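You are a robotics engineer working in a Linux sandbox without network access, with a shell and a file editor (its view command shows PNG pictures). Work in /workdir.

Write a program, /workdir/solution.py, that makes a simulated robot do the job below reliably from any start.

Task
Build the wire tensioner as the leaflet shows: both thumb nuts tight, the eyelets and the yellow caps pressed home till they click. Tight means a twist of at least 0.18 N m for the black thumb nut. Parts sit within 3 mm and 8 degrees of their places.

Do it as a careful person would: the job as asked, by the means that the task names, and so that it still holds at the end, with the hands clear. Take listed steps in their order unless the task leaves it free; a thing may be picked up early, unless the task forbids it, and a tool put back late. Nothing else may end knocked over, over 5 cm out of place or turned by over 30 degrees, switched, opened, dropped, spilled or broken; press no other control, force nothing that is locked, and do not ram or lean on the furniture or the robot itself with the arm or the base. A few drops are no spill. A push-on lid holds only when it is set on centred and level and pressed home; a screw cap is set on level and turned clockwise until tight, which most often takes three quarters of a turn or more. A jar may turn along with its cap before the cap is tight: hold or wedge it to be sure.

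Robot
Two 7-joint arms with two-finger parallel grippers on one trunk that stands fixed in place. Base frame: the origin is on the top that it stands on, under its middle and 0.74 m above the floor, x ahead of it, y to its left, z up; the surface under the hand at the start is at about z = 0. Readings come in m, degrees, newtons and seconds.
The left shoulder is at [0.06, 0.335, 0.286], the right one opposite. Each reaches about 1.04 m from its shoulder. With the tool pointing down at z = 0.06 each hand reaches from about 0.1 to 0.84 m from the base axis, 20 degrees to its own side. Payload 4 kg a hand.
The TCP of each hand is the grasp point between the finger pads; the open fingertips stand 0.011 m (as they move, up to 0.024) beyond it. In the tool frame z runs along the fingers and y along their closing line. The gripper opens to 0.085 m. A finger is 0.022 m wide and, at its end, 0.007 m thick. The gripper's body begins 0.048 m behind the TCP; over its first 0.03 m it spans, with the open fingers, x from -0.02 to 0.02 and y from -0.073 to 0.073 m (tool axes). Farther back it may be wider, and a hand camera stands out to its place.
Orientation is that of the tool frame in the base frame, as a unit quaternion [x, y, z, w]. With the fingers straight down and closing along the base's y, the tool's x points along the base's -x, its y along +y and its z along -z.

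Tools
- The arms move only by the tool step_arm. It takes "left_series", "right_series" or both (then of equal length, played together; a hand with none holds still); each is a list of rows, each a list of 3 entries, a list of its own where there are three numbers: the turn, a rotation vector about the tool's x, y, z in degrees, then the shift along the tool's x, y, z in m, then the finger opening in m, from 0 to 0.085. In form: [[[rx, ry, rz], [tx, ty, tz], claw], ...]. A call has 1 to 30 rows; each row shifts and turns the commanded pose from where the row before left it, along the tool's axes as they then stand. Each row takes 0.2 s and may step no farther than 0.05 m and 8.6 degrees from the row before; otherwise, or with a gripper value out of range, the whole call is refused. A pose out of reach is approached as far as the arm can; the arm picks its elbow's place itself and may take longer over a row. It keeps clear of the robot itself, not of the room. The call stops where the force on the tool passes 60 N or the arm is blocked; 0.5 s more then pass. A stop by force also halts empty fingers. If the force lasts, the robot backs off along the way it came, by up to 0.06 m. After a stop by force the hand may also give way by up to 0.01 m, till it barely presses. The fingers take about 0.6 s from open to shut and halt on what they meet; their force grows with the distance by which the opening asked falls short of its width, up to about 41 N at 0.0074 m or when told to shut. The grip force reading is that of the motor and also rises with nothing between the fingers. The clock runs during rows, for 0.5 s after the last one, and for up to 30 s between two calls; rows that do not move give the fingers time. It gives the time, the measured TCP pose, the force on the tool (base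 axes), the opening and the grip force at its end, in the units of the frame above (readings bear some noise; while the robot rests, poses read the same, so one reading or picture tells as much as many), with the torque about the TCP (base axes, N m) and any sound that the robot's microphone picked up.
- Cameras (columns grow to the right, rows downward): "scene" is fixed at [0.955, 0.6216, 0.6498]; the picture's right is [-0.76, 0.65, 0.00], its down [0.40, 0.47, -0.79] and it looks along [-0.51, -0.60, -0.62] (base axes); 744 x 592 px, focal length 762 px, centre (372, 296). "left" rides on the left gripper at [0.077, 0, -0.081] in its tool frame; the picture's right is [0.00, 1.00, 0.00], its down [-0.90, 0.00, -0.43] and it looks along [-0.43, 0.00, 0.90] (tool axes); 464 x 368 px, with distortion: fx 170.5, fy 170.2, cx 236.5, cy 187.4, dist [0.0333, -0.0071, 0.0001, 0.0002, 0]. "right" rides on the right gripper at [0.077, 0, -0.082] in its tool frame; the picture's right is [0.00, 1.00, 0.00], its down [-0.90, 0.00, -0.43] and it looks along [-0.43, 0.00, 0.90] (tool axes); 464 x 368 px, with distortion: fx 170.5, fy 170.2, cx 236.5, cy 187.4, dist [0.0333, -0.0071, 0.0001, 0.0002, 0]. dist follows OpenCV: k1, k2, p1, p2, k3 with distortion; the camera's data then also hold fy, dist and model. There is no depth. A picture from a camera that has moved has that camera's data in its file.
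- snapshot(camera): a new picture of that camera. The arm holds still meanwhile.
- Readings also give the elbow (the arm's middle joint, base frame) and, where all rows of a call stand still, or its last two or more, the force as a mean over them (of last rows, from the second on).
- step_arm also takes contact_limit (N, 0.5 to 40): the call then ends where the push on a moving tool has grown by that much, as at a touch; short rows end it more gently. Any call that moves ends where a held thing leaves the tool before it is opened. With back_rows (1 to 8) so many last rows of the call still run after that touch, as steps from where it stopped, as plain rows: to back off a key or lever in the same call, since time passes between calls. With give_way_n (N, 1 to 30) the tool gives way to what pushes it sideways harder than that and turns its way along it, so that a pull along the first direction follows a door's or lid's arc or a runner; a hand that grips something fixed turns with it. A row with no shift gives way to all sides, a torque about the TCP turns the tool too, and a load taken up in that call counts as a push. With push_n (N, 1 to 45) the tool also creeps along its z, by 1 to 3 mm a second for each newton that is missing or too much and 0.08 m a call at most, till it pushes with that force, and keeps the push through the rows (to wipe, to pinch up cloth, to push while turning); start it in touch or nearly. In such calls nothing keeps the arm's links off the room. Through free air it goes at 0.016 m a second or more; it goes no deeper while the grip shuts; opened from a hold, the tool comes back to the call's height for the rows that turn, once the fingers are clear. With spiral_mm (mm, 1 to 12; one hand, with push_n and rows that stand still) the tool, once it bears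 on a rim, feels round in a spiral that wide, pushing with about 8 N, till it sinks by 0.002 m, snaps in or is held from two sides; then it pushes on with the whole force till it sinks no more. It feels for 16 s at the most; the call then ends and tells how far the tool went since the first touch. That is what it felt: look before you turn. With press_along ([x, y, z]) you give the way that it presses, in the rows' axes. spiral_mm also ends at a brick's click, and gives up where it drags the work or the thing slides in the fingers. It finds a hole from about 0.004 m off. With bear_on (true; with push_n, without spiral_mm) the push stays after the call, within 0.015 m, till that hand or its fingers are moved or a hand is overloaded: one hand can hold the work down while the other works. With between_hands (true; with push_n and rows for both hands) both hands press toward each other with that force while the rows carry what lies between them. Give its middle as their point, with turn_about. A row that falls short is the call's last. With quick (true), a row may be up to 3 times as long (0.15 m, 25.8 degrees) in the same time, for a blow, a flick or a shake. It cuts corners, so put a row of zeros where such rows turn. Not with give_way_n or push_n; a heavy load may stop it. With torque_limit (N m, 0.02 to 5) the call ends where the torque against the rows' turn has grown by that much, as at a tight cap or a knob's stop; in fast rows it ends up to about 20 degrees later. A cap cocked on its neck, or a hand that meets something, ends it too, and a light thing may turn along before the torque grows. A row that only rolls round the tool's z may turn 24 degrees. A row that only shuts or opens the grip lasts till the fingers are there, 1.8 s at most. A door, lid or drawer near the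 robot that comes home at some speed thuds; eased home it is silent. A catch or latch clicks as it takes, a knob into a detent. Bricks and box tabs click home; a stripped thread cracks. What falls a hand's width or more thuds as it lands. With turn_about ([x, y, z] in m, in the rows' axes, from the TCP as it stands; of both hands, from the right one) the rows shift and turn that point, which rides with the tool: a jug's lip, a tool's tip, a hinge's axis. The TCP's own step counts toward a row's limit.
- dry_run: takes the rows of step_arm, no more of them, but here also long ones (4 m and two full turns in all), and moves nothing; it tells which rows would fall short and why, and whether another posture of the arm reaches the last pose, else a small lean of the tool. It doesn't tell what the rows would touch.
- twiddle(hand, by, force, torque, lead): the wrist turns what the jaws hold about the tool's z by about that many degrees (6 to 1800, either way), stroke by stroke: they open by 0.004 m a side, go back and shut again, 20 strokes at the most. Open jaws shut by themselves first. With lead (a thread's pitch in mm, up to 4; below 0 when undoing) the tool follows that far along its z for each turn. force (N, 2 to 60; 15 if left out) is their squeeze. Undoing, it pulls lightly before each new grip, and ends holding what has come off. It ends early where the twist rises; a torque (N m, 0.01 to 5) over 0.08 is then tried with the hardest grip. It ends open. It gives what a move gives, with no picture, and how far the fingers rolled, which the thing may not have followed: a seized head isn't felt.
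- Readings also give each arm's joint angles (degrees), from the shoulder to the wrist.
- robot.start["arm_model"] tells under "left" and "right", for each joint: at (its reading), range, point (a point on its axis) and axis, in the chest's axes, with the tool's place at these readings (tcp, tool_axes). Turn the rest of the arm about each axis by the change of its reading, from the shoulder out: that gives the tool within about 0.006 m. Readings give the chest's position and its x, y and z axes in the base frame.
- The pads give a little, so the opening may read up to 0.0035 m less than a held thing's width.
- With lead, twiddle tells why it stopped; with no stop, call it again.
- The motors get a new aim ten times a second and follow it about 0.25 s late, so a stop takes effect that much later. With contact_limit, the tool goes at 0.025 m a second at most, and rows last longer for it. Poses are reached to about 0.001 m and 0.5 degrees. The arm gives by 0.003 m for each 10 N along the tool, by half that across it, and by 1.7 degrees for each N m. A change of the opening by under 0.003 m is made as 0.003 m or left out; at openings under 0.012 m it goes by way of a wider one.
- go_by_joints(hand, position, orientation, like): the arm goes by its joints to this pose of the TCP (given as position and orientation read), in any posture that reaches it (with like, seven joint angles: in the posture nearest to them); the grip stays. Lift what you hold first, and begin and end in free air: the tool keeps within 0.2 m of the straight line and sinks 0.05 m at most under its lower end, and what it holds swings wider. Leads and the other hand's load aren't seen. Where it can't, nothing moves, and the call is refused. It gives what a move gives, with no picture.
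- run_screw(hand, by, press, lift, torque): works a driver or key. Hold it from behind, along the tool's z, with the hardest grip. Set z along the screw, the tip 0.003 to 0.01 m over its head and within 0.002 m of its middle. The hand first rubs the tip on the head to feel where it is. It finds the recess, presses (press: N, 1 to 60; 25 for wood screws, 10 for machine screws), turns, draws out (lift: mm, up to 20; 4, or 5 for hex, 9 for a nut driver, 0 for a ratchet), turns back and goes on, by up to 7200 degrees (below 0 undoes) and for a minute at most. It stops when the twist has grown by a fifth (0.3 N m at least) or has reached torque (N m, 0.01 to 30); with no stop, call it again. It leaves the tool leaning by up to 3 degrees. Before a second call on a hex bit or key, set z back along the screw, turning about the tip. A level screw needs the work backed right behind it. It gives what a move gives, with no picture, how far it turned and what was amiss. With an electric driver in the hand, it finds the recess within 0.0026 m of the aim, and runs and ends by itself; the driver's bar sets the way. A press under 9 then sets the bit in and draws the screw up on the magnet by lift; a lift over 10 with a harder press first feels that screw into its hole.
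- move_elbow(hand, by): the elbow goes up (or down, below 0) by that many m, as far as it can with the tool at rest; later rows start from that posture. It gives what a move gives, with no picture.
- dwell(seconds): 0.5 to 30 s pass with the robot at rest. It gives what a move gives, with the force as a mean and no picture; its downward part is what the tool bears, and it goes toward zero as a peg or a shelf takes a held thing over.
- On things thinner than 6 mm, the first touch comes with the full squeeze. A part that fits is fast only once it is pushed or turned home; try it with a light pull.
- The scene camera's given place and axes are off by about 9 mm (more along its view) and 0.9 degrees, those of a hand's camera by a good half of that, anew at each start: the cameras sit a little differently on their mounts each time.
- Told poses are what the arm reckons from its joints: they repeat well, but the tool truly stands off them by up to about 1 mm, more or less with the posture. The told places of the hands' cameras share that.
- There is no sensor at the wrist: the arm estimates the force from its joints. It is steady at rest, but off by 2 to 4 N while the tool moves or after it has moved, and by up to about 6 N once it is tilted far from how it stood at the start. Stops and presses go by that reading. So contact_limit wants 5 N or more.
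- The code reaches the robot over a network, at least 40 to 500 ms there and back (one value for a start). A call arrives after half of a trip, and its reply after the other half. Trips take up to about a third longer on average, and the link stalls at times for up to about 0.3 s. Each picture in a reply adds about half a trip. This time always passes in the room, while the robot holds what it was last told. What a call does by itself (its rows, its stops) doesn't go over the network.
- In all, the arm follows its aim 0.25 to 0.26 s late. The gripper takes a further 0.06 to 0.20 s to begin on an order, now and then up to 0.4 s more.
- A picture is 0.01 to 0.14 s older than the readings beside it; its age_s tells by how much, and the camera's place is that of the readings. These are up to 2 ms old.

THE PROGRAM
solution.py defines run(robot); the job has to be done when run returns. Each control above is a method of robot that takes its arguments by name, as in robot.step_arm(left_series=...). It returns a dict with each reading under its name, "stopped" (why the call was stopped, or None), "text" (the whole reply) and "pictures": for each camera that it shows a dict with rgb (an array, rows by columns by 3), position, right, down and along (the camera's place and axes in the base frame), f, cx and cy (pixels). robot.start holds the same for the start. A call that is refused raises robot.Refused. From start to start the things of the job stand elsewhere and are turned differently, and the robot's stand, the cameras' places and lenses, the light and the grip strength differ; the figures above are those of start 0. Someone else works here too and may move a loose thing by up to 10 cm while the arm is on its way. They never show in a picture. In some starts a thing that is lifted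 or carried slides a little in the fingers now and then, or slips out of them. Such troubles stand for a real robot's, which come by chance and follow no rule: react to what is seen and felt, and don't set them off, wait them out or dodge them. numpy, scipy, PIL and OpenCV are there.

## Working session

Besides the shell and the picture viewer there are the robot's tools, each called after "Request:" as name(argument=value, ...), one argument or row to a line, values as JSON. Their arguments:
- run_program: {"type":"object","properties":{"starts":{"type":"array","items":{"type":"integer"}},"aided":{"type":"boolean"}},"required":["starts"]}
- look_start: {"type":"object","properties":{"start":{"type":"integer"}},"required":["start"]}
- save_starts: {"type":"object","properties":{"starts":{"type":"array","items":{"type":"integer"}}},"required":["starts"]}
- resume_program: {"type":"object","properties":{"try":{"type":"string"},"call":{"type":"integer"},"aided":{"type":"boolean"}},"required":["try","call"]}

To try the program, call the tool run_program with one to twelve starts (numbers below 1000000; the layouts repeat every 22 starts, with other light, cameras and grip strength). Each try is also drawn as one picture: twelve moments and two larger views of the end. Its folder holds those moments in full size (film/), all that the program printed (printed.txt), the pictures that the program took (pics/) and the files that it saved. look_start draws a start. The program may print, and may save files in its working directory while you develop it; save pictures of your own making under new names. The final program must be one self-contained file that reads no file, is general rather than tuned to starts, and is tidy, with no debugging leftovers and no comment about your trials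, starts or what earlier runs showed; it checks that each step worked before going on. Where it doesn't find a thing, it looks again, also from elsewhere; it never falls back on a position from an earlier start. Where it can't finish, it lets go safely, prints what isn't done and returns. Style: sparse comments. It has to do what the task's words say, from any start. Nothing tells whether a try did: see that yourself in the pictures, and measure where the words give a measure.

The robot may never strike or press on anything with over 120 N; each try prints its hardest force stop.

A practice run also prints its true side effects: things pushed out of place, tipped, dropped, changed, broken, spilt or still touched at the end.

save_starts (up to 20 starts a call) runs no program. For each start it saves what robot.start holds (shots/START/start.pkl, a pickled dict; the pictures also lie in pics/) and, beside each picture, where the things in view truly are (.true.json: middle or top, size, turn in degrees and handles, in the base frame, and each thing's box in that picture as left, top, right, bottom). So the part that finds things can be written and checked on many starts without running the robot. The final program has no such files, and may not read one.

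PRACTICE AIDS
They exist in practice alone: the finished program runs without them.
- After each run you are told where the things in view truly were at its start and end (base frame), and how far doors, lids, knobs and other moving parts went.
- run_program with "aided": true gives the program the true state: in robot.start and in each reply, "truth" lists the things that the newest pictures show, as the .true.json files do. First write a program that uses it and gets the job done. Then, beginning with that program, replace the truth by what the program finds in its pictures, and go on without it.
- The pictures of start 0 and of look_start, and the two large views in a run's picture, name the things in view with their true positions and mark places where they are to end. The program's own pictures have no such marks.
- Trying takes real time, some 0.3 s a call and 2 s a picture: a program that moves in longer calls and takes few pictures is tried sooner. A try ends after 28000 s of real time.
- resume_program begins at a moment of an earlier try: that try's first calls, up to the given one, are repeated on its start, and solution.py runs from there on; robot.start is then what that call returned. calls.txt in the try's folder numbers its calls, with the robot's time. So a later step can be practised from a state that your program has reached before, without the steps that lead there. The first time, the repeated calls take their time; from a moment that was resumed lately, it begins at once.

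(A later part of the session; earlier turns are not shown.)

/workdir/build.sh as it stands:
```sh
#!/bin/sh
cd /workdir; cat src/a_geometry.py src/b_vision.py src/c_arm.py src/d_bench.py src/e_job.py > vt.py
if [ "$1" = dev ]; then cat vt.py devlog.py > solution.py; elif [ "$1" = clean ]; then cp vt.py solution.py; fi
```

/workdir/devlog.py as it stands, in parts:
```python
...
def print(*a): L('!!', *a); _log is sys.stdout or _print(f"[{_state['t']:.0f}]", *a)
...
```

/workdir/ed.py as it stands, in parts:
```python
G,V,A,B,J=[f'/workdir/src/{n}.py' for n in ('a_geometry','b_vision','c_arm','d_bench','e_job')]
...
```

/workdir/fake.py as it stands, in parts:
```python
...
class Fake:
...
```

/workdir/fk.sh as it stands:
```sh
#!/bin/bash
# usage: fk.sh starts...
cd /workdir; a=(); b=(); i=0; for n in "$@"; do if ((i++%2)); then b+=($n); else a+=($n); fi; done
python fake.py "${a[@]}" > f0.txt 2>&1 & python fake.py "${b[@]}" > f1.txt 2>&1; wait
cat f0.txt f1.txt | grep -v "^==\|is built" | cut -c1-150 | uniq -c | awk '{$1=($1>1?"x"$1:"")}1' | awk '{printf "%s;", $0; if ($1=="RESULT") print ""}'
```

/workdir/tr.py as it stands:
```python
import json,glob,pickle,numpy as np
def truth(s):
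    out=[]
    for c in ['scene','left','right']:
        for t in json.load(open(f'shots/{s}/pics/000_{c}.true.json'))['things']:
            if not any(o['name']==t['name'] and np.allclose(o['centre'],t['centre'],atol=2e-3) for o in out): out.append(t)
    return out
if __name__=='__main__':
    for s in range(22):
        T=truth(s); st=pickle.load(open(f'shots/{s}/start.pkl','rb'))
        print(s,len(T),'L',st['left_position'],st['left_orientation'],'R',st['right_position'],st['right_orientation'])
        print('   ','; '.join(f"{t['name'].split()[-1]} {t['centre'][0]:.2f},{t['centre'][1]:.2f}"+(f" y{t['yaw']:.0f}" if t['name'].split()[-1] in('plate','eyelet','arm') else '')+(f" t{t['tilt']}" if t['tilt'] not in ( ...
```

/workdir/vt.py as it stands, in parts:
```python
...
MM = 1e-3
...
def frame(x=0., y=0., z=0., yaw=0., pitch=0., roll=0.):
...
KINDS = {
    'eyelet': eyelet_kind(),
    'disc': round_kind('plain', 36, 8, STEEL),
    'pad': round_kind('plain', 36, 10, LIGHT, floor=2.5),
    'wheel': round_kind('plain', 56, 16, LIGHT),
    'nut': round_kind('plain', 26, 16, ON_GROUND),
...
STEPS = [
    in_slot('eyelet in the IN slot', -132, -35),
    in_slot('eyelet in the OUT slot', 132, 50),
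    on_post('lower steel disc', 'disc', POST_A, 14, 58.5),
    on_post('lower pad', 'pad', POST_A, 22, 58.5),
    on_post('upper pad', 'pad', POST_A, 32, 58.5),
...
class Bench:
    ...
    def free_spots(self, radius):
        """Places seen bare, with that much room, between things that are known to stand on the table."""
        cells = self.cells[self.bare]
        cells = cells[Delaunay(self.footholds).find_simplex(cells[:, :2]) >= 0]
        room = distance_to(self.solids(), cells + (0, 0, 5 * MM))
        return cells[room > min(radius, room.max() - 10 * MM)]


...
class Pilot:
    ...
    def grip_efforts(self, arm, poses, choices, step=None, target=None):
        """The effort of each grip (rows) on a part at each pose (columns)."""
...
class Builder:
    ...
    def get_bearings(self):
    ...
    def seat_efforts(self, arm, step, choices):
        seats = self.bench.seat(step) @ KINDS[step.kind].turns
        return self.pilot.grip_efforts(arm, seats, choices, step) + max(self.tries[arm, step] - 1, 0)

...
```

```bash
cd /workdir && sed -n 331,630p src/e_job.py; cat devlog.py
```

```text
                continue
            efforts = self.pilot.grip_efforts(arm, thing.pose @ kind.turns, choices, target=thing)
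            efforts += (onward[arm] if direct else np.array([detour + grip.penalty for grip in choices]))[:, None]
            i, j = np.unravel_index(efforts.argmin(), efforts.shape)
            effort = efforts[i, j] + .4 * self.pilot.is_parked(arm) + thing.doubt
            if np.isfinite(effort):
                yield Pick(arm, thing, choices[i], kind.turns[j], direct, effort)

    def choose_pick(self, step):
        bench = self.bench
        if not bench.of_kind(step.kind):
            bench.unseen[:] = 1
            self.survey(lambda _: bench.of_kind(step.kind), (bench.plate if self.lost_at is None else self.lost_at)[:3, 3])
        for bench.slack in (0., 3 * MM, 6 * MM):
            picks = list(self.picks(step))
            if picks:
                return min(picks, key=lambda pick: pick.effort)
        bench.things = [thing for thing in bench.things if thing.kind != step.kind]
        raise Retry(f'found no {step.kind} that can be taken and fitted')

    def take(self, pick):
        arm, thing, grip, bench = pick.arm, pick.thing, pick.grip, self.bench
        name, kind, planned = thing.kind, KINDS[thing.kind], pick.pose
        arm.claw = grip.opening
        self.pilot.travel(arm, approach(planned)[0])
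        view = self.look(arm)
        if thing not in bench.things or thing.kind != name:
            self.lost_at = thing.pose
            raise Retry(f'the {name} is not where it was')
        thing.pose, support = fit([view], kind.outline, thing.pose, (1.5, 1.5) if thing in self.shown else (6, 3, 1.5),
                                  (0, 1) if kind.is_round else (0, 1, 5))
        if thing not in self.shown and support < .55:
            thing.kind = None
            raise Retry(f'that is no {name}')
        stops = approach(pick.pose)
        if (norm(turn(planned, pick.pose)) > 15 or pick.direct and not bench.lies_free(thing)
                or np.isinf(self.pilot.effort(arm, stops[:, None], grip.opening, thing)[0])):
            raise Retry(f'the {name} needs another grip')
        self.pilot.travel(arm, *stops[1:])
        for _ in range(2):
            if not arm.is_at(stops[2]):
                arm.feel(stops[2])
        if not arm.is_at(stops[2]):
            self.pilot.shunned.append((arm.side, stops[2]))
            raise Retry(f'something is in the way of the fingers at the {name}')
        arm.set_claw(0)
        excess = (arm.opening - grip.width) / MM
        soft = -24 < excess < -3.5
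        if name in LOOKALIKE and (soft or abs(excess) < 3.5):
            thing.kind, thing.felt = 'pad' if soft else 'disc', True
        elif not -3.5 < excess < 2:
            thing.doubt += 1
            self.pilot.shunned.append((arm.side, stops[2]))
            arm.set_claw(grip.opening)
            raise Retry(f'the fingers missed the {name}')
        if thing.kind != name:
            arm.set_claw(grip.opening)
            bench.sort_lookalikes()
            raise Retry(f'that is a {thing.kind}')
        in_hand = inv(grip.pose)
        in_hand[[0, 2], 3] = (inv(arm.pose) @ thing.pose @ pick.turn)[[0, 2], 3]
        bench.things.remove(thing)
        arm.load = Load(name, grip, in_hand, arm.opening)
        if pick.direct:
            arm.load.pixels = arm.view().margin(kind, arm.pose @ in_hand)
        self.pilot.rise(arm)
        bench.slack = 0.

    def set_aside(self, arm, step):
        """Puts the held part on a free place from which it is easy to fit."""
        bench, pilot, load, kind = self.bench, self.pilot, arm.load, KINDS[arm.load.kind]
        onward = {hand: self.seat_efforts(hand, step, kind.fitting).min(1) for hand in self.arms}
        spots = bench.free_spots((kind.length / 2 + 45) * MM)
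        reach = np.array([norm(spots - hand.chain.shoulder * (1, 1, 0), axis=1) for hand in self.arms])
        spots = spots[np.argsort((abs(reach - .5) ** 2).sum(0) * 10 + .3 * norm(spots - arm.pose[:3, 3], axis=1))]
        best_effort, best = np.inf, None
        for i, spot in enumerate(spots[::len(spots) // 40 + 1]):
            poses = frame(*spot, np.arange(0, 360, 15))
            down = pilot.grip_efforts(arm, poses, [load.grip])[0]
            again = np.min([(pilot.grip_efforts(hand, poses, kind.fitting) + onward[hand][:, None]).min(0)
                            + .4 * (hand is not arm) for hand in self.arms], axis=0)
            efforts = down + np.minimum(again.min() if kind.is_round else again, 12)
            if efforts.min() < best_effort:
                best_effort, best = efforts.min(), poses[efforts.argmin()]
            if best_effort < min(effort.min() for effort in onward.values()) + 2 + .15 * i:
                break
        if best is None:
            raise Retry(f'no free place for the {load.kind}')
        stops = approach(best @ inv(load.pose))
        pilot.travel(arm, stops[0])
        self.look(arm)
        if distance_to(bench.solids(), carry(best, kind.outline[:, :3])).min() < 10 * MM:
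            raise Retry('the free place is taken')
        pilot.travel(arm, *stops[1:])
        for _ in range(2):
            if arm.pose[2, 3] > stops[2, 2, 3] + 3 * MM:
                arm.feel(raised(stops[2], -MM))
        arm.let_go()
        bench.things.append(Thing(load.kind, kind.colour, best, kind.prisms, .3, 1., 1., felt=True))
        arm.move(stops[1])
        pilot.travel(arm, stops[0])
        self.look(arm)

    # ---- fitting

    def thread_on(self, arm, step, seated):
        """Lowers the held part onto its post or into its slot, dabbing round for the hole where it stands on top."""
        entry, rest = raised(seated, step.entry), raised(seated, step.rest)
        arm.move(raised(entry, 4 * MM), within=.4 * MM)
        if step.kind in SHALLOW:
            beside = arm.dab(entry @ frame(y=5 * MM))
            return arm.search(raised(entry, -beside), SHALLOW[step.kind], 30)
        for _ in range(6):
            arm.feel(raised(arm.aim, rest[2, 3] - arm.aim[2, 3] - 2 * MM))
            if arm.pose[2, 3] - rest[2, 3] < min(5 * MM, (step.entry - step.rest) / 2):
                return True
            level = raised(arm.aim, arm.pose[2, 3] - arm.aim[2, 3])
            if not arm.search(level, 1.3 * MM, 30 if level[2, 3] > entry[2, 3] - 4 * MM else 8):
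                break
        return False

    def insert(self, arm, step):
        """Sets the held part in its place, and presses it home if it is one that clicks."""
        bench, kind = self.bench, KINDS[step.kind]
        efforts = self.seat_efforts(arm, step, [arm.load.grip])[0]
        if np.isinf(efforts.min()):
            raise Retry('the seat is out of reach with this grip')
        hold = kind.turns[efforts.argmin()] @ inv(arm.load.pose)
        self.pilot.look_down(arm, approach(bench.seat(step) @ hold, step)[0])
        uncovered = self.follow_plate(arm).ground & arm.load.pixels
        if uncovered.sum() > 25 and self.slides[step] < 3:
            self.slides[step] += 1
            raise Retry(f'the {step.kind} has slid in the fingers')
        above, seated = approach(bench.seat(step) @ hold, step)
        self.pilot.travel(arm, above, seated)
        arm.clicked = False
        is_on = self.thread_on(arm, step, seated)
        if is_on and step.kind in CLICKING:
            arm.press(26, seated[2, 3] - 2 * MM)
            is_on = arm.clicked or arm.pose[2, 3] - seated[2, 3] < (step.entry + step.rest) / 2
        if not is_on:
            raise Retry(f'the {step.name} does not go on')
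        arm.let_go()
        bench.fitted.append(step)
        arm.move(above)
        self.clicked += [step] * arm.clicked
        if not step.rest:
            self.confirm(arm, step)

    def write_off(self, step):
        self.bench.fitted.remove(step)
        self.lost_at = self.bench.seat(step)
        raise Retry(f'the {step.name} has not stayed on')

    def shows_on_seat(self, step, view):
        seat = self.bench.seat(step)
        pose, support = fit([view], KINDS[step.kind].outline, seat, (2, 1.5), (2,), any_tone=True)
        return support > .4 and gap(pose, seat) < 4 * MM

    def confirm(self, arm, step):
        """Looks whether the part sits on its seat, in doubt also from elsewhere."""
        self.pilot.look_down(arm, arm.aim)
        if not (self.shows_on_seat(step, self.follow_plate(arm))
                or any(self.shows_on_seat(step, view) for view in self.views_of_plate(arm, self.bench.seat(step)))):
            self.write_off(step)

    def go_over(self, step, choices, whole_turn=False):
        """Brings an empty hand over a fitted part; returns it and its pose for work there."""
        upright = frame(yaw=np.arange(0, 360, 15))
        if step.kind == 'eyelet':
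            upright = frame(pitch=-90) @ frame(6.5 * MM) @ upright
        options = []
        for arm in self.arms:
            efforts = self.pilot.grip_efforts(arm, self.bench.seat(step) @ upright, choices, step)
            extra = np.array([grip.penalty for grip in choices]) + .4 * self.pilot.is_parked(arm)
            efforts += (extra + whole_turn * 4 * np.isinf(efforts).mean(1))[:, None]
            i, j = np.unravel_index(efforts.argmin(), efforts.shape)
            options.append((efforts[i, j], arm, upright[j], choices[i]))
        effort, arm, about, grip = min(options, key=lambda option: option[0])
        if np.isinf(effort):
            raise Retry(f'the {step.name} is out of reach')
        arm.claw = grip.opening
        self.pilot.look_down(arm, approach(self.bench.seat(step) @ about @ grip.pose, step)[0])
        self.follow_plate(arm)
        above, seated = approach(self.bench.seat(step) @ about @ grip.pose, step)
        self.pilot.travel(arm, above, seated)
        return arm, seated

    def tighten(self, step):
        grip = KINDS['nut'].fitting[0]
        arm, seated = self.go_over(step, [grip], whole_turn=True)
        arm.move(raised(seated, step.rest + MM), within=.5 * MM)
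        arm.set_claw(0)
        width = arm.opening
        arm.set_claw(grip.opening)
        if abs(width - grip.width) > 4 * MM:
            self.write_off(step)
        tight = 0
        for _ in range(7):
            height = arm.pose[2, 3]
            arm.call('twiddle', hand=arm.side, by=90 if tight else 800, lead=1, torque=.3)
            self.screwed[step] += height - arm.pose[2, 3]
            tight = tight + 1 if 'torque' in (arm.stopped or '') else 0
            if tight and self.screwed[step] < step.rest / 3:
                # It binds before it is down: back off and start the thread anew.
                arm.call('twiddle', hand=arm.side, by=-180, lead=-1)
                tight = 0
            if tight == 2 or arm.pose[2, 3] < seated[2, 3] - MM:
                break
        arm.set_claw(grip.opening)
        arm.move(raised(arm.pose, .07))
        if tight < 2:
            raise Retry(f'the {step.name} is not tight')

    def push_home(self, step):
        """Presses a part that has not clicked with the shut fingertips."""
        top = 20 if step.kind == 'eyelet' else 14
        arm, seated = self.go_over(step, grips(1, (0, -15, 15), floor=top))
        arm.set_claw(0)
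        arm.clicked = False
        arm.feel(raised(seated, -MM))
        arm.press(52, seated[2, 3] - 5 * MM)
        depth = seated[2, 3] - arm.pose[2, 3]
        arm.move(raised(arm.pose, .06))
        if arm.clicked:
            self.clicked.append(step)
        elif depth > 3.5 * MM:
            self.write_off(step)

    def tidy_hands(self, step):
        """After a mishap: up, and rid of whatever is held."""
        for arm in self.arms:
            if arm.has_lost_load():
                arm.load, self.lost_at = None, arm.pose
            self.pilot.rise(arm)
            if self.plate_moved and not self.pilot.is_parked(arm):
                self.find_plate_again(arm)
            if arm.load:
                self.set_aside(arm, step)

    def put_on(self, step):
        for _ in range(3):
            pick = self.choose_pick(step)
            self.take(pick)
            if pick.direct:
                self.tries[pick.arm, step] += 1
                return self.insert(pick.arm, step)
            self.set_aside(pick.arm, step)
        raise Retry(f'found no grip with which to fit the {step.name}')

    def attempt(self, step):
        self.bench.slack = 0.
        self.tidy_hands(step)
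        if step not in self.bench.fitted:
            self.put_on(step)
        if step.kind == 'nut':
            self.tighten(step)
        for _ in range(3):
            if step.kind in CLICKING and step not in self.clicked:
                self.push_home(step)

    def finish(self):
        for arm in self.arms:
            if arm.load:
                with suppress(Retry):
                    self.tidy_hands(STEPS[len(self.bench.fitted)])
            if arm.load:
                with suppress(Retry):
                    arm.feel(raised(arm.pose, -arm.pose[2, 3]))
                arm.let_go()
        for arm in self.arms:
            with suppress(Retry):
                if not self.pilot.is_parked(arm):
                    self.pilot.park(arm)


def persist(action, tries):
    for _ in range(tries):
        try:
            action()
            return True
        except Retry as trouble:
            print(trouble)
    return False


def run(robot):
    builder = Builder(robot)
    left = list(STEPS)
    if persist(builder.get_bearings, 3):
        while left and persist(lambda: builder.attempt(left[0]), 16):
            left.pop(0)
    builder.finish()
    left = [step for step in STEPS if step in left or step.kind in CLICKING and step not in builder.clicked]
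    print('not done: ' + ', '.join(step.name for step in left) if left else 'the tensioner is built')


# ---- development log
import sys, time, functools, os, pickle, traceback
_log = open('log.txt','w',buffering=1)
_state = {'t': 0, 'n': 0, 't0': time.time(), 'views': [], 'truth': None}
_print = print
def L(*a): _print(f"[{_state['n']} {_state['t']:.0f}s]", *a, file=_log)
def print(*a): L('!!', *a); _log is sys.stdout or _print(f"[{_state['t']:.0f}]", *a)
def P(T): return f"({T[0,3]*1e3:.1f},{T[1,3]*1e3:.1f},{T[2,3]*1e3:.1f} y{yaw_of(T):.1f})"
def TP(T): return f"({T[0,3]*1e3:.0f},{T[1,3]*1e3:.0f},{T[2,3]*1e3:.0f} h{yaw_of(T):.0f} t{np.degrees(np.arcsin(T[2,0])):.0f})"
def wrap(cls, name, before=None, after=None):
    f = getattr(cls, name)
    @functools.wraps(f)
    def g(*a, **k):
        if before: before(*a, **k)
        r = f(*a, **k)
        if after: after(r, *a, **k)
        return r
    setattr(cls, name, g)
def _call(r, arm, control, **k):
    _state['t'] = r['time']; _state['n'] += 1
    if r.get('truth'): _state['truth'] = r['truth']
    extra = [x[:150] for x in r['text'].split('\n') if x and not (control == 'move_elbow' and 'reach' in x) and not x.startswith(('left_', 'right_', 'time', 'chest', 'left joints', 'right joints'))]
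    _press.append((arm.pose[2, 3], arm.force[2]))
    extra = [x for x in extra if 'changed by as much' not in x]
    if extra or control != 'step_arm' or abs(arm.force[2]) > 40:
        L('   ', control, {a: b for a, b in k.items() if a in ('contact_limit', 'push_n', 'by')}, P(arm.pose), 'F', r[arm.side + '_ft_force'], 'op', arm.opening, 'q', np.degrees(arm.joints).round().astype(int).tolist() if control != 'step_arm' or any('reach' in e for e in extra) else '', [e.replace('the force on the tool changed by as much as was asked', 'TOUCH').split('; the comm')[0] for e in extra])
wrap(Arm, 'call', after=_call)
wrap(Arm, 'allows', after=lambda r, arm, poses: r or L('    dry run refused', TP(poses[-1]), arm.robot.dry_run(**{arm.side + '_series': arm.rows(poses[::-(len(poses) // 31 + 1)][::-1])})['text'][:260]))
wrap(Pilot, 'fly', after=lambda r, s, arm, *a: L('  flew', arm.side, TP(arm.pose), np.degrees(arm.joints).round().astype(int).tolist()))
wrap(Builder, 'attempt', before=lambda s, step: L('STEP', step.name, 'real', round(time.time() - _state['t0'])))
wrap(Builder, 'choose_pick', after=lambda p, s, step: L('  pick', p.arm.side, p.thing.kind, P(p.thing.pose), TP(p.pose), 'direct' if p.direct else 'aside', f'e{p.effort:.1f} s{p.thing.support:.2f} w{p.thing.whiteness:.2f}'))
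wrap(Builder, 'take', after=lambda r, s, p: L('  took', P(p.thing.pose), f's{p.thing.support:.2f} op {p.arm.opening*1e3:.1f}', 'in hand', ((p.arm.load.pose - inv(p.grip.pose))[:3, 3] * 1e3).round(1)))
_dabs = []
wrap(Arm, 'dab', after=lambda r, arm, place: _dabs.append(f"{(arm.pose - _state['seated'])[0,3]*1e3:.1f},{(arm.pose - _state['seated'])[1,3]*1e3:.1f}:{r*1e3:.1f}/{arm.force[2]:.0f}"))
wrap(Arm, 'search', after=lambda r, arm, *a: (L('    search', r, ' '.join(_dabs)), _dabs.clear()))
wrap(Builder, 'thread_on', before=lambda s, arm, step, seated: _state.update(seated=seated), after=lambda r, s, arm, step, seated: L('    threaded', r, ((arm.pose - seated)[:3, 3] * 1e3).round(1), 'rest', step.rest * 1e3, 'entry', round(step.entry * 1e3, 1)))
wrap(Arm, 'feel', after=lambda r, arm, goal: L('    feel', 'touch' if arm.stopped else 'free', ((arm.pose - goal)[:3, 3] * 1e3).round(1), 'F', arm.force[2]))
_press = []
wrap(Arm, 'press', before=lambda arm, *a: _press.clear(), after=lambda r, arm, force, floor: L('    press', force, arm.clicked, ' '.join(f'{(z - floor) * 1e3:.1f}/{f:.0f}' for z, f in _press)))
def _height(s, step, view):
    seat = s.bench.seat(step); pose, support = fit([view], KINDS[step.kind].outline, seat, (2, 1.5), (2,), any_tone=True)
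    return f'{(pose - seat)[2, 3] * 1e3:.1f}({support:.2f})'
wrap(Builder, 'shows_on_seat', after=lambda r, s, step, v: L('    height', _height(s, step, v) + ('' if r else '!')))
wrap(Builder, 'follow_plate', after=lambda r, s, arm: L('    plate', P(s.bench.plate), _true_plate(), 'uncovered', (r.ground & arm.load.pixels).sum() if arm.load else '', 'lever', P(inv(LEVER_SEAT) @ s.bench.lever) if s.bench.lever is not LEVER_SEAT else ''))
wrap(Builder, 'locate_plate', after=lambda r, s, arm, *a, **k: L('  located', len(r), P(s.bench.plate), (arm.mount[:3] * 1e3).round(1), np.degrees(arm.mount[3:]).round(2)))
wrap(Builder, 'get_bearings', after=lambda r, s: L('BEARINGS', s.bench.leaflet is not None and P(s.bench.leaflet), '; '.join(f'{t.kind or t.colour} {t.pose[0,3]*1e3:.0f},{t.pose[1,3]*1e3:.0f}' for t in s.bench.things)))
wrap(Builder, 'set_aside', after=lambda r, s, arm, step: L('  aside', TP(arm.pose)))
wrap(Arm, 'let_go', before=lambda arm: L('    let go, part at', P(arm.pose @ arm.load.pose)))

def _true_plate(): return [(t['centre'][:2], t['yaw']) for t in _state['truth'] or () if 'plate' in t['name']]
def _view(arm):
    r = arm.robot.snapshot(camera=arm.side); _state['n'] += 1; _state['truth'] = r.get('truth')
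    if _log is not sys.stdout:
        p = dict(r['pictures'][arm.side]); p['rgb'] = cv2.imencode('.png', p['rgb'])[1]
        with open('views.pkl', 'ab') as f: pickle.dump(dict(n=_state['n'], side=arm.side, picture=p, mount=arm.mount, pose=arm.pose, load=arm.load and (arm.load.kind, arm.load.pose), truth=r.get('truth'), where=[s.name for s in traceback.extract_stack()[-12:] if s.name != 'g']), f)
    return View(r['pictures'][arm.side], arm.mount)
Arm.view = _view
wrap(Builder, 'scene', after=lambda r, s: _state.update(n=_state['n'] + 1))
```

```bash
cd /workdir && ./build.sh dev && time ./fk.sh 15 1 0 2 3 4 5 6 7 8 9 10 11 12 13 14 16 17 18 19 20 21
```

```text
 * go_by_joints; no clear way for the left arm;x16 found no grip with which to fit the dancer arm; not done: dancer arm, pulley on the plate, pulley on the dancer arm, cap over the plate pulley, cap on the pivot, cap on the dancer arm; RESULT 15 FAILED t 1606 calls 1013 pics 211 cpu 134 [];
 RESULT 0 ok t 944 calls 403 pics 79 cpu 29 [];
 * go_by_joints; RESULT 3 ok t 940 calls 416 pics 79 cpu 32 [];
 * go_by_joints; RESULT 5 ok t 943 calls 408 pics 79 cpu 34 [];
x2 * go_by_joints; RESULT 7 ok t 995 calls 449 pics 86 cpu 50 [];
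 * go_by_joints; RESULT 9 ok t 976 calls 435 pics 84 cpu 39 [];
 * go_by_joints; RESULT 11 ok t 907 calls 392 pics 75 cpu 29 [];
 RESULT 13 ok t 932 calls 412 pics 79 cpu 33 [];
 * go_by_joints; RESULT 16 ok t 969 calls 426 pics 81 cpu 51 [];
 RESULT 18 ok t 1005 calls 453 pics 88 cpu 39 [];
 RESULT 20 ok t 921 calls 400 pics 76 cpu 31 [];
 the eyelet needs another grip;x3 the fingers missed the eyelet; the eyelet needs another grip;x2 the fingers missed the eyelet; RESULT 1 ok t 1026 calls 445 pics 83 cpu 38 [];
 * go_by_joints; RESULT 2 ok t 883 calls 379 pics 70 cpu 44 [];
 the lever needs another grip; RESULT 4 ok t 946 calls 421 pics 80 cpu 34 [];
 * go_by_joints; RESULT 6 ok t 921 calls 401 pics 78 cpu 28 [];
 * go_by_joints; RESULT 8 ok t 1092 calls 491 pics 91 cpu 35 [];
x2 * go_by_joints; RESULT 10 ok t 905 calls 380 pics 73 cpu 59 [];
 RESULT 12 ok t 1001 calls 430 pics 83 cpu 39 [];
 * go_by_joints; the lever needs another grip; RESULT 14 ok t 972 calls 425 pics 77 cpu 48 [];
 RESULT 17 ok t 1002 calls 447 pics 85 cpu 33 [];
x2 * go_by_joints; RESULT 19 ok t 1029 calls 457 pics 85 cpu 71 [];
 RESULT 21 ok t 996 calls 443 pics 85 cpu 38 [];
real	8m21.644s
user	15m12.078s
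sys	0m38.478s
```

```bash
cd /workdir && (LOG=1 timeout 200 python fake.py 15 > l15.txt 2>&1); grep -n "STEP dancer" l15.txt | head -2; awk '/STEP dancer/{c++} c>=1 && c<=2' l15.txt | cut -c1-170 | head -70; grep BEARINGS l15.txt; grep located l15.txt
```

```text
261:[338 859s] STEP dancer arm real 56
298:[382 920s] STEP dancer arm real 60
[338 859s] STEP dancer arm real 56
[338 859s]   pick left lever (49.9,-156.8,0.0 y-138.1) (50,-157,26 h-138 t0) aside e5.0 s0.83 w0.78
[340 866s]     move_elbow {'by': 0.2} (276.3,-586.1,250.3 y-50.1) F [0, 0, 0.0] op 0.03900000000000001 q [-30, 7, 23, 110, -3, 63, 4] []
[340 866s]   flew right (276,-586,250 h-50 t0) [-30, 7, 23, 110, -3, 63, 4]
[341 873s]   flew left (49,-157,106 h-138 t-0) [76, 39, -24, 94, 19, 51, 31]
[343 874s]   flew left (50,-157,51 h-138 t-0) [78, 44, -21, 97, 22, 43, 29]
[344 877s]     feel free [0.1 0.  0. ] F 0.0
[346 879s]   took (50.0,-157.0,0.0 y-138.0) s0.82 op 15.9 in hand [0.1 0.  0. ]
[347 883s]   flew left (200,-250,106 h-75 t0) [73, 50, -7, 68, 6, 63, -5]
[349 884s]   flew left (200,-250,51 h-75 t0) [73, 54, -7, 71, 7, 56, -6]
[350 887s]     feel touch [0.  0.1 1. ] F 0.0
[350 887s]     let go, part at (200.0,-249.9,0.0 y-75.0)
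[353 889s]   flew left (200,-250,106 h-75 t0) [73, 50, -7, 68, 6, 63, -5]
[354 889s]   aside (200,-250,106 h-75 t0)
[354 889s]   pick left lever (200.0,-249.9,0.0 y-75.1) (200,-250,26 h-75 t0) aside e4.0 s0.82 w0.98
[355 891s]   flew left (200,-250,106 h-75 t0) [73, 50, -7, 68, 6, 63, -5]
[357 892s]   flew left (200,-250,51 h-75 t0) [73, 54, -7, 71, 7, 56, -6]
[358 895s]     feel free [ 0.1 -0.1  0. ] F 0.0
[360 897s]   took (200.0,-249.9,0.0 y-75.1) s0.82 op 15.9 in hand [-0.1  0.   0. ]
[361 898s]   flew left (200,-250,106 h-75 t0) [73, 50, -7, 68, 6, 63, -5]
[363 899s]   flew left (200,-250,51 h-75 t0) [73, 54, -7, 71, 7, 56, -6]
[364 902s]     feel touch [-0.   0.1  1. ] F 0.0
[364 902s]     let go, part at (200.0,-249.9,0.0 y-75.0)
[367 905s]   flew left (200,-250,106 h-75 t0) [73, 50, -7, 68, 6, 63, -5]
[368 905s]   aside (200,-250,106 h-75 t0)
[368 905s]   pick left lever (200.1,-250.0,0.0 y-75.0) (200,-250,26 h-75 t0) aside e4.0 s0.81 w0.98
[369 906s]   flew left (200,-250,106 h-75 t0) [73, 50, -7, 68, 6, 63, -5]
[371 907s]   flew left (200,-250,51 h-75 t0) [73, 54, -7, 71, 7, 56, -6]
[372 910s]     feel free [ 0. -0.  0.] F 0.0
[374 912s]   took (200.1,-250.0,0.0 y-75.1) s0.82 op 15.9 in hand [-0.  0.  0.]
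[375 913s]   flew left (200,-250,106 h-75 t0) [73, 50, -7, 68, 6, 63, -5]
[377 914s]   flew left (200,-250,51 h-75 t0) [73, 54, -7, 71, 7, 56, -6]
[378 917s]     feel touch [-0.  0.  1.] F 0.0
[378 917s]     let go, part at (200.0,-250.0,0.0 y-75.0)
[381 920s]   flew left (200,-250,106 h-75 t0) [73, 50, -7, 68, 6, 63, -5]
[382 920s]   aside (200,-250,106 h-75 t0)
[382 920s] !! found no grip with which to fit the dancer arm
[382 920s] STEP dancer arm real 60
[382 920s]   pick left lever (200.1,-250.0,0.0 y-75.1) (200,-250,26 h-75 t0) aside e4.0 s0.80 w0.98
[383 921s]   flew left (200,-250,106 h-75 t0) [73, 50, -7, 68, 6, 63, -5]
[385 922s]   flew left (200,-250,51 h-75 t0) [73, 54, -7, 71, 7, 56, -6]
[386 925s]     feel free [-0. -0.  0.] F 0.0
[388 927s]   took (200.1,-250.0,0.0 y-75.1) s0.82 op 15.7 in hand [-0.  0.  0.]
[389 928s]   flew left (200,-250,106 h-75 t0) [73, 50, -7, 68, 6, 63, -5]
[391 929s]   flew left (200,-250,51 h-75 t0) [73, 54, -7, 71, 7, 56, -6]
[392 932s]     feel touch [-0.  -0.1  1. ] F 0.0
[392 932s]     let go, part at (200.0,-250.1,0.0 y-75.0)
[395 935s]   flew left (200,-250,106 h-75 t0) [73, 50, -7, 68, 6, 63, -5]
[396 935s]   aside (200,-250,106 h-75 t0)
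[396 935s]   pick left lever (200.0,-250.0,0.0 y-75.0) (200,-250,26 h-75 t0) aside e4.0 s0.82 w0.98
[397 936s]   flew left (200,-250,106 h-75 t0) [73, 50, -7, 68, 6, 63, -5]
[399 938s]   flew left (200,-250,51 h-75 t0) [73, 54, -7, 71, 7, 56, -6]
[400 940s]     feel free [0.1 0.  0. ] F 0.0
[402 942s]   took (200.0,-250.0,0.0 y-75.0) s0.82 op 15.9 in hand [0. 0. 0.]
[403 943s]   flew left (200,-250,106 h-75 t0) [73, 50, -7, 68, 6, 63, -5]
[405 944s]   flew left (200,-250,51 h-75 t0) [73, 54, -7, 71, 7, 56, -6]
[406 947s]     feel touch [ 0. -0.  1.] F 0.0
[406 947s]     let go, part at (200.0,-250.0,0.0 y-75.0)
[409 950s]   flew left (200,-250,106 h-75 t0) [73, 50, -7, 68, 6, 63, -5]
[410 950s]   aside (200,-250,106 h-75 t0)
[410 950s]   pick left lever (200.0,-250.0,0.0 y-75.1) (200,-250,26 h-75 t0) aside e4.0 s0.82 w0.98
[411 951s]   flew left (200,-250,106 h-75 t0) [73, 50, -7, 68, 6, 63, -5]
[413 953s]   flew left (200,-250,51 h-75 t0) [73, 54, -7, 71, 7, 56, -6]
[414 955s]     feel free [ 0.  -0.1  0. ] F 0.0
[416 957s]   took (200.0,-249.9,0.0 y-75.0) s0.82 op 15.9 in hand [-0.1  0.   0. ]
[417 958s]   flew left (200,-250,106 h-75 t0) [73, 50, -7, 68, 6, 63, -5]
[419 960s]   flew left (200,-250,51 h-75 t0) [73, 54, -7, 71, 7, 56, -6]
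[420 962s]     feel touch [-0. -0.  1.] F 0.0
[420 962s]     let go, part at (200.0,-250.0,0.0 y-75.0)
[423 965s]   flew left (200,-250,106 h-75 t0) [73, 50, -7, 68, 6, 63, -5]
[25 57s] BEARINGS (424.7,93.9,0.0 y-0.1) lever 50,-157; eyelet 161,-88; pulley 230,-119; cap 330,-179; pulley 353,-95; cap 269,98; cap 372,9; nut -35,315; wheel 358,111; eyelet 309,262; pad 135,442; disc 192,366; disc 287,438; pad 338,358; nut 310,199
[12 24s]   located 4 (158.0,116.0,0.0 y85.9) [-3.  -1.3 -0.3] [-0.36 -0.05 -0.23]
[25 57s]   located 4 (158.0,116.0,0.0 y86.0) [ 1.6  1.4 -0.1] [-0.27  0.07 -0.19]
```

View /workdir/fake.py

```text
     1	"""A rough local stand-in for the robot, to shake out the logic."""
     2	import pickle,sys,time,json,importlib
     3	import numpy as np, cv2
     4	from numpy.linalg import inv,norm
     5	from scipy.spatial.transform import Rotation
     6	import vt
     7	from vt import frame,carry,raised,nudge,block,cylinder,MM,KINDS,STEPS,Chain,View,distance_to,gap,turn
     8	from tr import truth
     9	COL={'eyelet':(215,35,35),'disc':(165,168,170),'pad':(245,245,240),'wheel':(190,190,190),'nut':(48,48,50),'lever':(240,130,40),'pulley':(245,160,190),'cap':(245,210,40)}
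    10	class Obj:
    11	    def __init__(s,kind,pose): s.kind,s.pose,s.step,s.home,s.turned=kind,pose,None,False,0
    12	    def parts(s):
    13	        K=KINDS[s.kind]; out=[(p,COL[s.kind]) for p in K.prisms]
    14	        if s.kind=='eyelet': out+=[(cylinder(-10,0,7,0,13),(240,240,240))]
    15	        if s.kind=='lever': out+=[(cylinder(-41.5,0,3.5,9,10.05),(60,35,15)),(cylinder(-11.5,0,3.2,7,8.05),(60,35,15))]; out[3]=(out[3][0],(150,150,150))
    16	        if K.is_round and s.kind!='cap': out+=[(cylinder(0,0,3.5,1,K.height*1e3+.05),(60,60,60))]
    17	        return out
    18	def cast(o,d,p):
    19	    x,y,a,b,r,z0,z1=p; o=o-(x,y,0)
    20	    with np.errstate(all='ignore'):
    21	        t0,t1=(z0-o[2])/d[...,2],(z1-o[2])/d[...,2]; lo,hi=np.minimum(t0,t1),np.maximum(t0,t1); top=lo.copy()
    22	        if r:
    23	            A=d[...,0]**2+d[...,1]**2; B=o[0]*d[...,0]+o[1]*d[...,1]; D=np.sqrt(B*B-A*(o[0]**2+o[1]**2-r*r))
    24	            lo=np.maximum(lo,(-B-D)/A); hi=np.minimum(hi,(-B+D)/A)
    25	        else:
    26	            for k,h in((0,a),(1,b)):
    27	                t0,t1=(-h-o[k])/d[...,k],(h-o[k])/d[...,k]; lo=np.maximum(lo,np.minimum(t0,t1)); hi=np.minimum(hi,np.maximum(t0,t1))
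    28	        return np.where((lo<hi)&(lo>0),lo,np.inf),lo==top
    29	class Fake:
    30	    class Refused(Exception): pass
    31	    def __init__(s,n,trouble=0,seed=0):
    32	        s.rng=np.random.default_rng(n+1000*seed); s.trouble=trouble; s.start=st=pickle.load(open(f'shots/{n}/start.pkl','rb')); s.t=0; s.calls=0; s.pics=0; s.bad=[]; s.text=[]
    33	        T=truth(n); s.objs=[]; s.off={p:s.rng.normal(0,.0007,2) for p in STEPS}
    34	        s.leaflet=vt.find_leaflet([View(p) for p in st['pictures'].values()])
    35	        for t in T:
    36	            k=t['name'].split()[-1].replace('arm','lever'); P=frame(*t['centre'][:2],0,t['yaw'])
    37	            if k=='plate': s.plate=P
    38	            elif k!='leaflet': s.objs.append(Obj(k,P))
    39	        for k in KINDS:
    40	            while sum(o.kind==k for o in s.objs)<sum(p.kind==k for p in STEPS): s.objs.append(Obj(k,s.freeplace(s.plate[:3,3],.3)))
    41	        s.ch={h:Chain(st['arm_model'][h],frame(*st['chest position'])) for h in('left','right')}
    42	        s.q={h:np.radians(st[h+'_joint angles']) for h in s.ch}; s.cmd={h:s.tool(h) for h in s.ch}; s.open={h:.085 for h in s.ch}; s.held={h:None for h in s.ch}; s.f={h:0. for h in s.ch}
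    43	        s.cam={h:inv(s.tool(h))@View(st['pictures'][h]).told for h in s.ch}; s.err={h:np.r_[s.rng.normal(0,.002,3),s.rng.normal(0,.004,3)] for h in s.ch}; s.rays={}
    44	    def freeplace(s,c,r,skip=None):
    45	        b=vt.Bench(); b.leaflet=s.leaflet
    46	        while True:
    47	            p=c*(1,1,0)+np.r_[s.rng.uniform(-r,r,2),0]
    48	            if distance_to([(o.pose,KINDS[o.kind].prisms,0) for o in s.objs if o is not skip]+[(s.plate,vt.PLATE,0)]+b.fixtures(),p)>.055 and p[0]>.05: return frame(*p,s.rng.uniform(0,360))
    49	            r*=1.01
    50	    def tool(s,h): return s.ch[h].forward(s.q[h][None])[0][0]
    51	    def reply(s,stopped=None,**k):
    52	        s.calls+=1; r=dict(stopped=stopped,text='\n'.join(s.text),time=s.t,pictures={}); s.text=[]
    53	        for h in s.ch:
    54	            T=s.tool(h); r.update({h+'_position':T[:3,3].round(4).tolist(),h+'_orientation':Rotation.from_matrix(T[:3,:3]).as_quat().round(3).tolist(),h+'_joint angles':np.degrees(s.q[h]).round(1).tolist(),h+'_ft_force':[0,0,s.f[h]],h+'_opening':s.open[h],h+'_grasp_force':0})
    55	        r.update(k); return r
    56	    def scenery(s):
    57	        L=s.leaflet; face=L@frame(pitch=-55)
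    58	        out=[(s.plate,p,(25,60,150) if i==0 else (150,150,150)) for i,p in enumerate(vt.PLATE)]+[(s.plate,p+(0,0,0,0,0,-1e-4,5e-5),(235,235,235)) for p in vt.LABELS]
    59	        out+=[(face,block(161.5,0,323,420,-2,0),(235,235,230))]+[(face,block(x,y,30,60,-1,.1),(90,130,210)) for x in(45,135,225) for y in(-155,-52,52,155)]
    60	        b=vt.Bench(); b.leaflet=L
    61	        out+=[(P,p,(170,170,170)) for P,ps,_ in vt.ROBOT+b.fixtures()[-1:] for p in ps]
    62	        out+=[(o.pose,p,c) for o in s.objs for p,c in o.parts()]
    63	        for h in s.ch:
    64	            T=s.tool(h); w=s.open[h]*500; e=vt.tip_length(s.open[h])*1e3
    65	            out+=[(T,block(0,y*(w+3.5),22,7,e-38,e),(40,40,40)) for y in(-1,1)]+[(T,block(0,y*(w+12),24,14,-80,e-8),(40,40,40)) for y in(-1,1)]+[(T,block(0,0,40,130,-130,-48),(40,40,40)),(T,cylinder(0,0,46,-330,-130),(220,220,220))]
    66	            out+=[(P,ps[0]*(1,1,1,1,.8,1,1),(220,220,220)) for P,ps,_ in s.ch[h].solids(s.q[h])[1:]]
    67	        return out
    68	    def snapshot(s,camera):
    69	        s.pics+=1; s.t+=.4; p=dict(s.start['pictures'][camera]); v=View(p); H,W=v.image.shape[:2]; S=2 if camera!='scene' else 1
    70	        if camera!='scene':
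    71	            told=s.tool(camera)@s.cam[camera]; p.update(position=told[:3,3],right=told[:3,0],down=told[:3,1],along=told[:3,2]); v.pose=told@nudge(s.err[camera])
    72	        if camera not in s.rays:
    73	            u,w=np.meshgrid((np.arange(W*S)+.5)/S-.5,(np.arange(H*S)+.5)/S-.5); K=np.array([[v.focal[0],0,v.centre[0]],[0,v.focal[1],v.centre[1]],[0,0,1]])
    74	            f=cv2.undistortPoints(np.stack([u,w],-1).reshape(-1,1,2),K,v.lens).reshape(H*S,W*S,2); s.rays[camera]=np.dstack([f,np.ones((H*S,W*S))]).astype(np.float32)
    75	        R=s.rays[camera]; dz=R@v.pose[2,:3].astype(np.float32)
    76	        depth=np.where(dz<-1e-3,-v.pose[2,3]/np.minimum(dz,-1e-3),1e3).astype(np.float32); im=np.empty((H*S,W*S,3),np.float32); im[:]=(60,145,100)
    77	        for P,pr,c in s.scenery():
    78	            x,y,a,b,r,z0,z1=pr; n=2 if max(a,b,z1-z0)<.04 else 7
    79	            pts=carry(P,np.c_[tuple(vt.grid(np.linspace(x-a-r,x+a+r,n),np.linspace(y-b-r,y+b+r,n),np.linspace(z0,z1,n)))]); px=v.project(pts); ok=px[:,0]>-9e3
    80	            if not ok.any(): continue
    81	            lo,hi=((px.min(0)-4)*S).astype(int).clip(0),((px.max(0)+4)*S).astype(int).clip(0)
    82	            if not ok.all():
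    83	                if not v.shows(px,-60).any(): continue
    84	                lo,hi=(0,0),(W*S,H*S)
    85	            sl=np.s_[lo[1]:hi[1],lo[0]:hi[0]]; M=(inv(P)@v.pose).astype(np.float32)
    86	            if not depth[sl].size: continue
    87	            t,top=cast(M[:3,3].astype(float),R[sl]@M[:3,:3].T,pr); hit=t<depth[sl]; depth[sl][hit]=t[hit]; im[sl][hit]=np.where(top[hit,None],1,.8)*c
    88	        im=cv2.GaussianBlur(cv2.resize(im,(W,H),interpolation=cv2.INTER_AREA),(0,0),.5)+s.rng.normal(0,2,(H,W,3)); p['rgb']=im.clip(0,255).astype(np.uint8); s.last=p['rgb']
    89	        return s.reply(pictures={camera:p})
    90	    def seat(s,st): return s.plate@(vt.LEVER_SEAT@st.seat if st.on_lever else st.seat)
    91	    def support(s,o,P):
    92	        """lowest allowed shift down for the held part, and the step it is on"""
    93	        if o.step: return (P[2,3]-s.seat(o.step)[2,3]-(0 if o.home else o.step.rest)),o.step,0
    94	        for st in STEPS:
    95	            S=s.seat(st)
    96	            if o.kind=='eyelet' and S[:3,2]@P[:3,2]<0: S=S@KINDS['eyelet'].turns[1]
    97	            if st.kind==o.kind and not any(b.step is st for b in s.objs) and norm(S[:2,3]-P[:2,3])<.01 and abs(S[2,2]-abs(P[2,2]))<.1:
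    98	                e=norm(S[:2,3]-P[:2,3]+s.off[st]); h=P[2,3]-S[2,3]
    99	                return (h-(st.entry-.00125 if o.kind=='pad' else st.rest),st,e) if e<.0012 or o.pose[2,3]-S[2,3]<st.entry-.0011 else (h-st.entry,None,e)
   100	        return P[2,3]-(.013 if P[2,2]<-.9 else 0),None,0
   101	    def track(s,h,q,a,b):
   102	        for T in vt.line(a,b,.02):
   103	            for _ in range(3):
   104	                C,pts,ax=s.ch[h].forward(q[None]); e=np.r_[T[:3,3]-C[0,:3,3],Rotation.from_matrix(T[:3,:3]@C[0,:3,:3].T).as_rotvec()]; J=np.c_[np.cross(ax[0],C[0,:3,3]-pts[0]),ax[0]]
   105	                q=np.clip(q+(J@np.linalg.solve(J.T@J+1e-5*np.eye(6),e)).clip(-.3,.3),*s.ch[h].limits)
   106	        return q
   107	    def row(s,T,r): return T@nudge(np.r_[r[1],np.radians(r[0])])
   108	    def dry_run(s,**k):
   109	        (h,rows),=[(n[:-7],v) for n,v in k.items()]; assert len(rows)<=30; q,T=s.q[h],s.cmd[h]
   110	        for r in rows:
   111	            N=s.row(T,r); q=s.track(h,q,T,N); T=N
   112	            if gap(s.ch[h].forward(q[None])[0][0],T)>.003: return dict(text='would fall short')
   113	        return dict(text='every row is in reach')
   114	    def check(s,h):
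   115	        b=vt.Bench(); b.leaflet=s.leaflet; o='left' if h=='right' else 'right'; c,r=s.ch[h].spheres(s.q[h][None],vt.hand_spheres(s.open[h])); T=s.tool(h)
   116	        groups={'fix':b.fixtures(),'arm':s.ch[o].solids(s.q[o]),'plate':[(s.plate,vt.PLATE,0)],'thing':[(x.pose,KINDS[x.kind].prisms,0) for x in s.objs if not(s.held[h] and s.held[h][0] is x) and gap(x.pose,T)<.2 and not (x.step and s.open[h]<.002)]}
   117	        for n,g in groups.items():
   118	            d=(distance_to([(P,p,0) for P,p,_ in g],c)-r).min()
   119	            if d<-.002: s.bad.append((round(s.t),h,n,round(float(d)*1e3)))
   120	    def claw(s,h,w):
   121	        T=s.tool(h)
   122	        if s.held[h]:
   123	            o=s.held[h][0]
   124	            if w>s.open[h]:
   125	                s.held[h]=None; s.open[h]=w; d,st,e=s.support(o,o.pose)
   126	                if st and d<.003: o.step=st; o.pose=raised(s.seat(st),0 if o.home or not st.rest else st.rest)
   127	                else:
   128	                    if d>.003 or e: s.bad.append((round(s.t),'dropped',o.kind,round(d*1e3)))
   129	                    o.pose=frame(*o.pose[:2,3],0,vt.yaw_of(o.pose))
   130	            return
   131	        if w<s.open[h]-.002:
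   132	            e=vt.tip_length(.02); x,z,y=np.meshgrid(np.linspace(-.011,.011,9),np.linspace(e-.03,e,21),np.linspace(-s.open[h]/2,s.open[h]/2,171),indexing='ij'); pts=np.stack([x,y,z],-1)
   133	            for o in s.objs:
   134	                if gap(o.pose,T)<.09 and (not o.step or o.kind=='nut' and gap(o.pose,T)<.04):
   135	                    ins=distance_to([(inv(T)@o.pose,KINDS[o.kind].prisms,0)],pts)<0
   136	                    if ins.any():
   137	                        a,b=y[ins].min(),y[ins].max(); G=inv(T)@o.pose; G[1,3]-=(a+b)/2; s.held[h]=[o,G]; s.open[h]=.025 if o.kind=='pad' else b-a; o.pose=T@G; return
   138	        s.open[h]=w
   139	    def step_arm(s,contact_limit=None,push_n=None,spiral_mm=None,press_along=None,**k):
   140	        (h,rows),=[(n[:-7],v) for n,v in k.items()]; stopped=None
   141	        if not 1<=len(rows)<=30 or any(norm(r[0])>8.6 or norm(r[1])>.05 or not 0<=r[2]<=.085 for r in rows): raise Exception('bad rows '+str(rows))
   142	        if s.trouble and len(rows)>6 and not s.held[h] and not contact_limit and s.rng.random()<.03*s.trouble:
   143	            o=s.rng.choice([o for o in s.objs if not o.step]+[None])
   144	            if o: o.pose=s.freeplace(o.pose[:3,3],.08,o); print('   * moved',o.kind)
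   145	        if spiral_mm:
   146	            s.t+=10; d,st,e=s.support(s.held[h][0],s.held[h][0].pose); print('   * spiral',round(e*1e3,1))
   147	            if e<.004: N=s.cmd[h].copy(); N[:3,3]+=s.miss*(1,1,0)-(0,0,.002); rows=[[[0,0,0],(inv(s.cmd[h])@N)[:3,3],rows[0][2]]]
   148	        for r in rows:
   149	            s.t+=.2; s.claw(h,r[2]); N=s.cmd[h]=s.row(s.cmd[h],r); s.f[h]=0.; o=s.held[h] and s.held[h][0]; d=1
   150	            if o: d,st,e=s.support(o,N@s.held[h][1])
   151	            elif s.open[h]<.002:
   152	                for x in s.objs:
   153	                    tip=carry(N,np.array([[0,0,.0237]]))[0]; top=x.pose[2,3]+(.02 if x.kind=='eyelet' else .014)
   154	                    if x.step and x.kind in('cap','eyelet') and norm(tip[:2]-x.pose[:2,3])<.012: o,st,d=x,x.step,tip[2]-top
   155	            if d<0:
   156	                s.f[h]=-d/.0003
   157	                if st and o.kind in('cap','eyelet') and not o.home and s.f[h]>25 and not contact_limit and (not s.held[h] or s.rng.random()>.2*s.trouble):
   158	                    o.home,o.step=True,st; s.text.append('heard: snap'); d+=st.rest; o.pose=s.seat(st); s.f[h]=-d/.0003
   159	                N=raised(N,-d)
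   160	                if contact_limit or s.f[h]>60: stopped='touch'; s.cmd[h]=N; s.f[h]=0.
   161	            s.q[h]=s.track(h,s.q[h],s.tool(h),N); T=s.tool(h)
   162	            if gap(T,N)>.003: s.text.append('out of reach'); s.cmd[h]=T; s.bad.append((round(s.t),h,'short')); break
   163	            if s.held[h]:
   164	                o=s.held[h][0]; o.pose=T@s.held[h][1]
   165	                if s.trouble and len(rows)>6 and not contact_limit:
   166	                    x=s.rng.random()
   167	                    if x<.004*s.trouble: s.held[h][1]=frame(.002,0,.001)@s.held[h][1]; print('   * slid',o.kind)
   168	                    elif x<.008*s.trouble: o.pose=s.freeplace(o.pose[:3,3],.05,o); s.held[h]=None; s.open[h]=0.; stopped='the held thing left the tool'; print('   * dropped',o.kind)
   169	            s.check(h)
   170	            if stopped: break
   171	        s.t+=.7; return s.reply(stopped)
   172	    def move_elbow(s,hand,by):
   173	        s.t+=2; ch=s.ch[hand]; T=s.tool(hand); q=s.q[hand]
   174	        while abs(q[2])>.4:
   175	            n=ch.settle((q-np.eye(7)[2]*.05*np.sign(q[2]))[None],T)[0]
   176	            if not (abs(n)<ch.limits[1]).all() or abs(n[2])>abs(q[2])-1e-3: break
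   177	            q=n
   178	        s.q[hand]=q; return s.reply()
   179	    def go_by_joints(s,hand,position,orientation,like):
   180	        s.t+=8; s.q[hand]=np.radians(like); s.cmd[hand]=s.tool(hand); print('   * go_by_joints'); return s.reply()
   181	    def twiddle(s,hand,by,lead,torque=1):
   182	        s.held[hand]=None
   183	        T=s.tool(hand); o=min((o for o in s.objs if o.kind=='nut'),key=lambda o:gap(o.pose,T)); n=min(by,2160-o.turned); o.turned+=n; s.t+=12+n/15
   184	        if norm(o.pose[:2,3]-T[:2,3])>.002: s.bad.append('twiddle off')
   185	        o.pose=raised(o.pose,-n/360e3); o.home=o.turned>=2160; s.cmd[hand]=raised(T,-n/360e3); s.q[hand]=s.track(hand,s.q[hand],T,s.cmd[hand]); s.open[hand]=.0385
   186	        return s.reply('the twist at the wrist rose to the torque asked for' if n<by else None)
   187	if __name__=='__main__':
   188	    import os
   189	    trouble=float(os.environ.get('TROUBLE',0))
   190	    if os.environ.get('LOG'): exec(open('devlog.py').read().replace("open('log.txt','w',buffering=1)","sys.stdout"),vt.__dict__)
   191	    for n in map(int,sys.argv[1:]):
   192	        t0=time.time(); F=Fake(n,trouble); print('== start',n,flush=True)
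   193	        vt.run(F)
   194	        print('   RESULT',n,'ok' if all(o.step and (o.home or not o.step.rest) for o in F.objs) else 'FAILED','t',round(F.t),'calls',F.calls,'pics',F.pics,'cpu',round(time.time()-t0),[min((b for b in F.bad if b[1:3]==k),key=lambda b:b[-1]) for k in {b[1:3] for b in F.bad}],flush=True)
   195	
```

```bash
cd /workdir && cat > t_15c.py <<'E'
import vt, fake, numpy as np
from vt import *
F=fake.Fake(15); B=Builder(F); B.get_bearings(); b=B.bench
b.things=[t for t in b.things if t.kind in('lever','pulley','cap')]; b.fitted=STEPS[:9]; step=STEPS[9]; kind=KINDS['lever']
for arm in B.arms: print(arm.side, B.seat_efforts(arm,step,kind.fitting).round(1).ravel())
spots=b.free_spots((kind.length/2+45)*MM); print(len(spots))
onward = {hand: B.seat_efforts(hand, step, kind.fitting).min(1) for hand in B.arms}
for s in spots[::len(spots)//25+1]:
    poses=frame(*s,np.arange(0,360,15)); down=B.pilot.grip_efforts(B.arms[0],poses,[kind.moving[2+16]])[0]
    ag=[(B.pilot.grip_efforts(h,poses,kind.fitting)+onward[h][:,None]).min(0) for h in B.arms]
    print(s.round(2),[(down+a).min().round(1) for a in ag], down.min().round(1))
E
python t_15c.py; cat ed.py
```

```text
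   * go_by_joints
left [inf inf]
right [1.  1.7]
14
[ 0.2  -0.25  0.  ] [np.float64(inf), np.float64(inf)] 0.2
[ 0.17 -0.22  0.  ] [np.float64(inf), np.float64(inf)] 0.1
[0.3  0.35 0.  ] [np.float64(inf), np.float64(3.6)] 1.6
[0.22 0.38 0.  ] [np.float64(inf), np.float64(inf)] inf
[0.25 0.38 0.  ] [np.float64(inf), np.float64(inf)] 2.8
[0.27 0.38 0.  ] [np.float64(inf), np.float64(inf)] 2.1
[0.3  0.38 0.  ] [np.float64(inf), np.float64(inf)] 1.5
[0.22 0.4  0.  ] [np.float64(inf), np.float64(inf)] inf
[0.25 0.4  0.  ] [np.float64(inf), np.float64(inf)] 2.6
[0.27 0.4  0.  ] [np.float64(inf), np.float64(inf)] 1.9
[0.3 0.4 0. ] [np.float64(inf), np.float64(inf)] 1.4
[0.2  0.43 0.  ] [np.float64(inf), np.float64(inf)] inf
[0.22 0.43 0.  ] [np.float64(inf), np.float64(inf)] 3.0
[0.25 0.43 0.  ] [np.float64(inf), np.float64(inf)] 2.3
G,V,A,B,J=[f'/workdir/src/{n}.py' for n in ('a_geometry','b_vision','c_arm','d_bench','e_job')]
def sub(path, old, new, count=1):
    s=open(path).read()
    assert s.count(old)==count, (s.count(old), path, old)
    open(path,'w').write(s.replace(old,new))
def cut(path, first, nxt, new):
    s=open(path).read(); a=s.index(first); b=s.index(nxt,a+1)
    open(path,'w').write(s[:a]+new+s[b:])
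```

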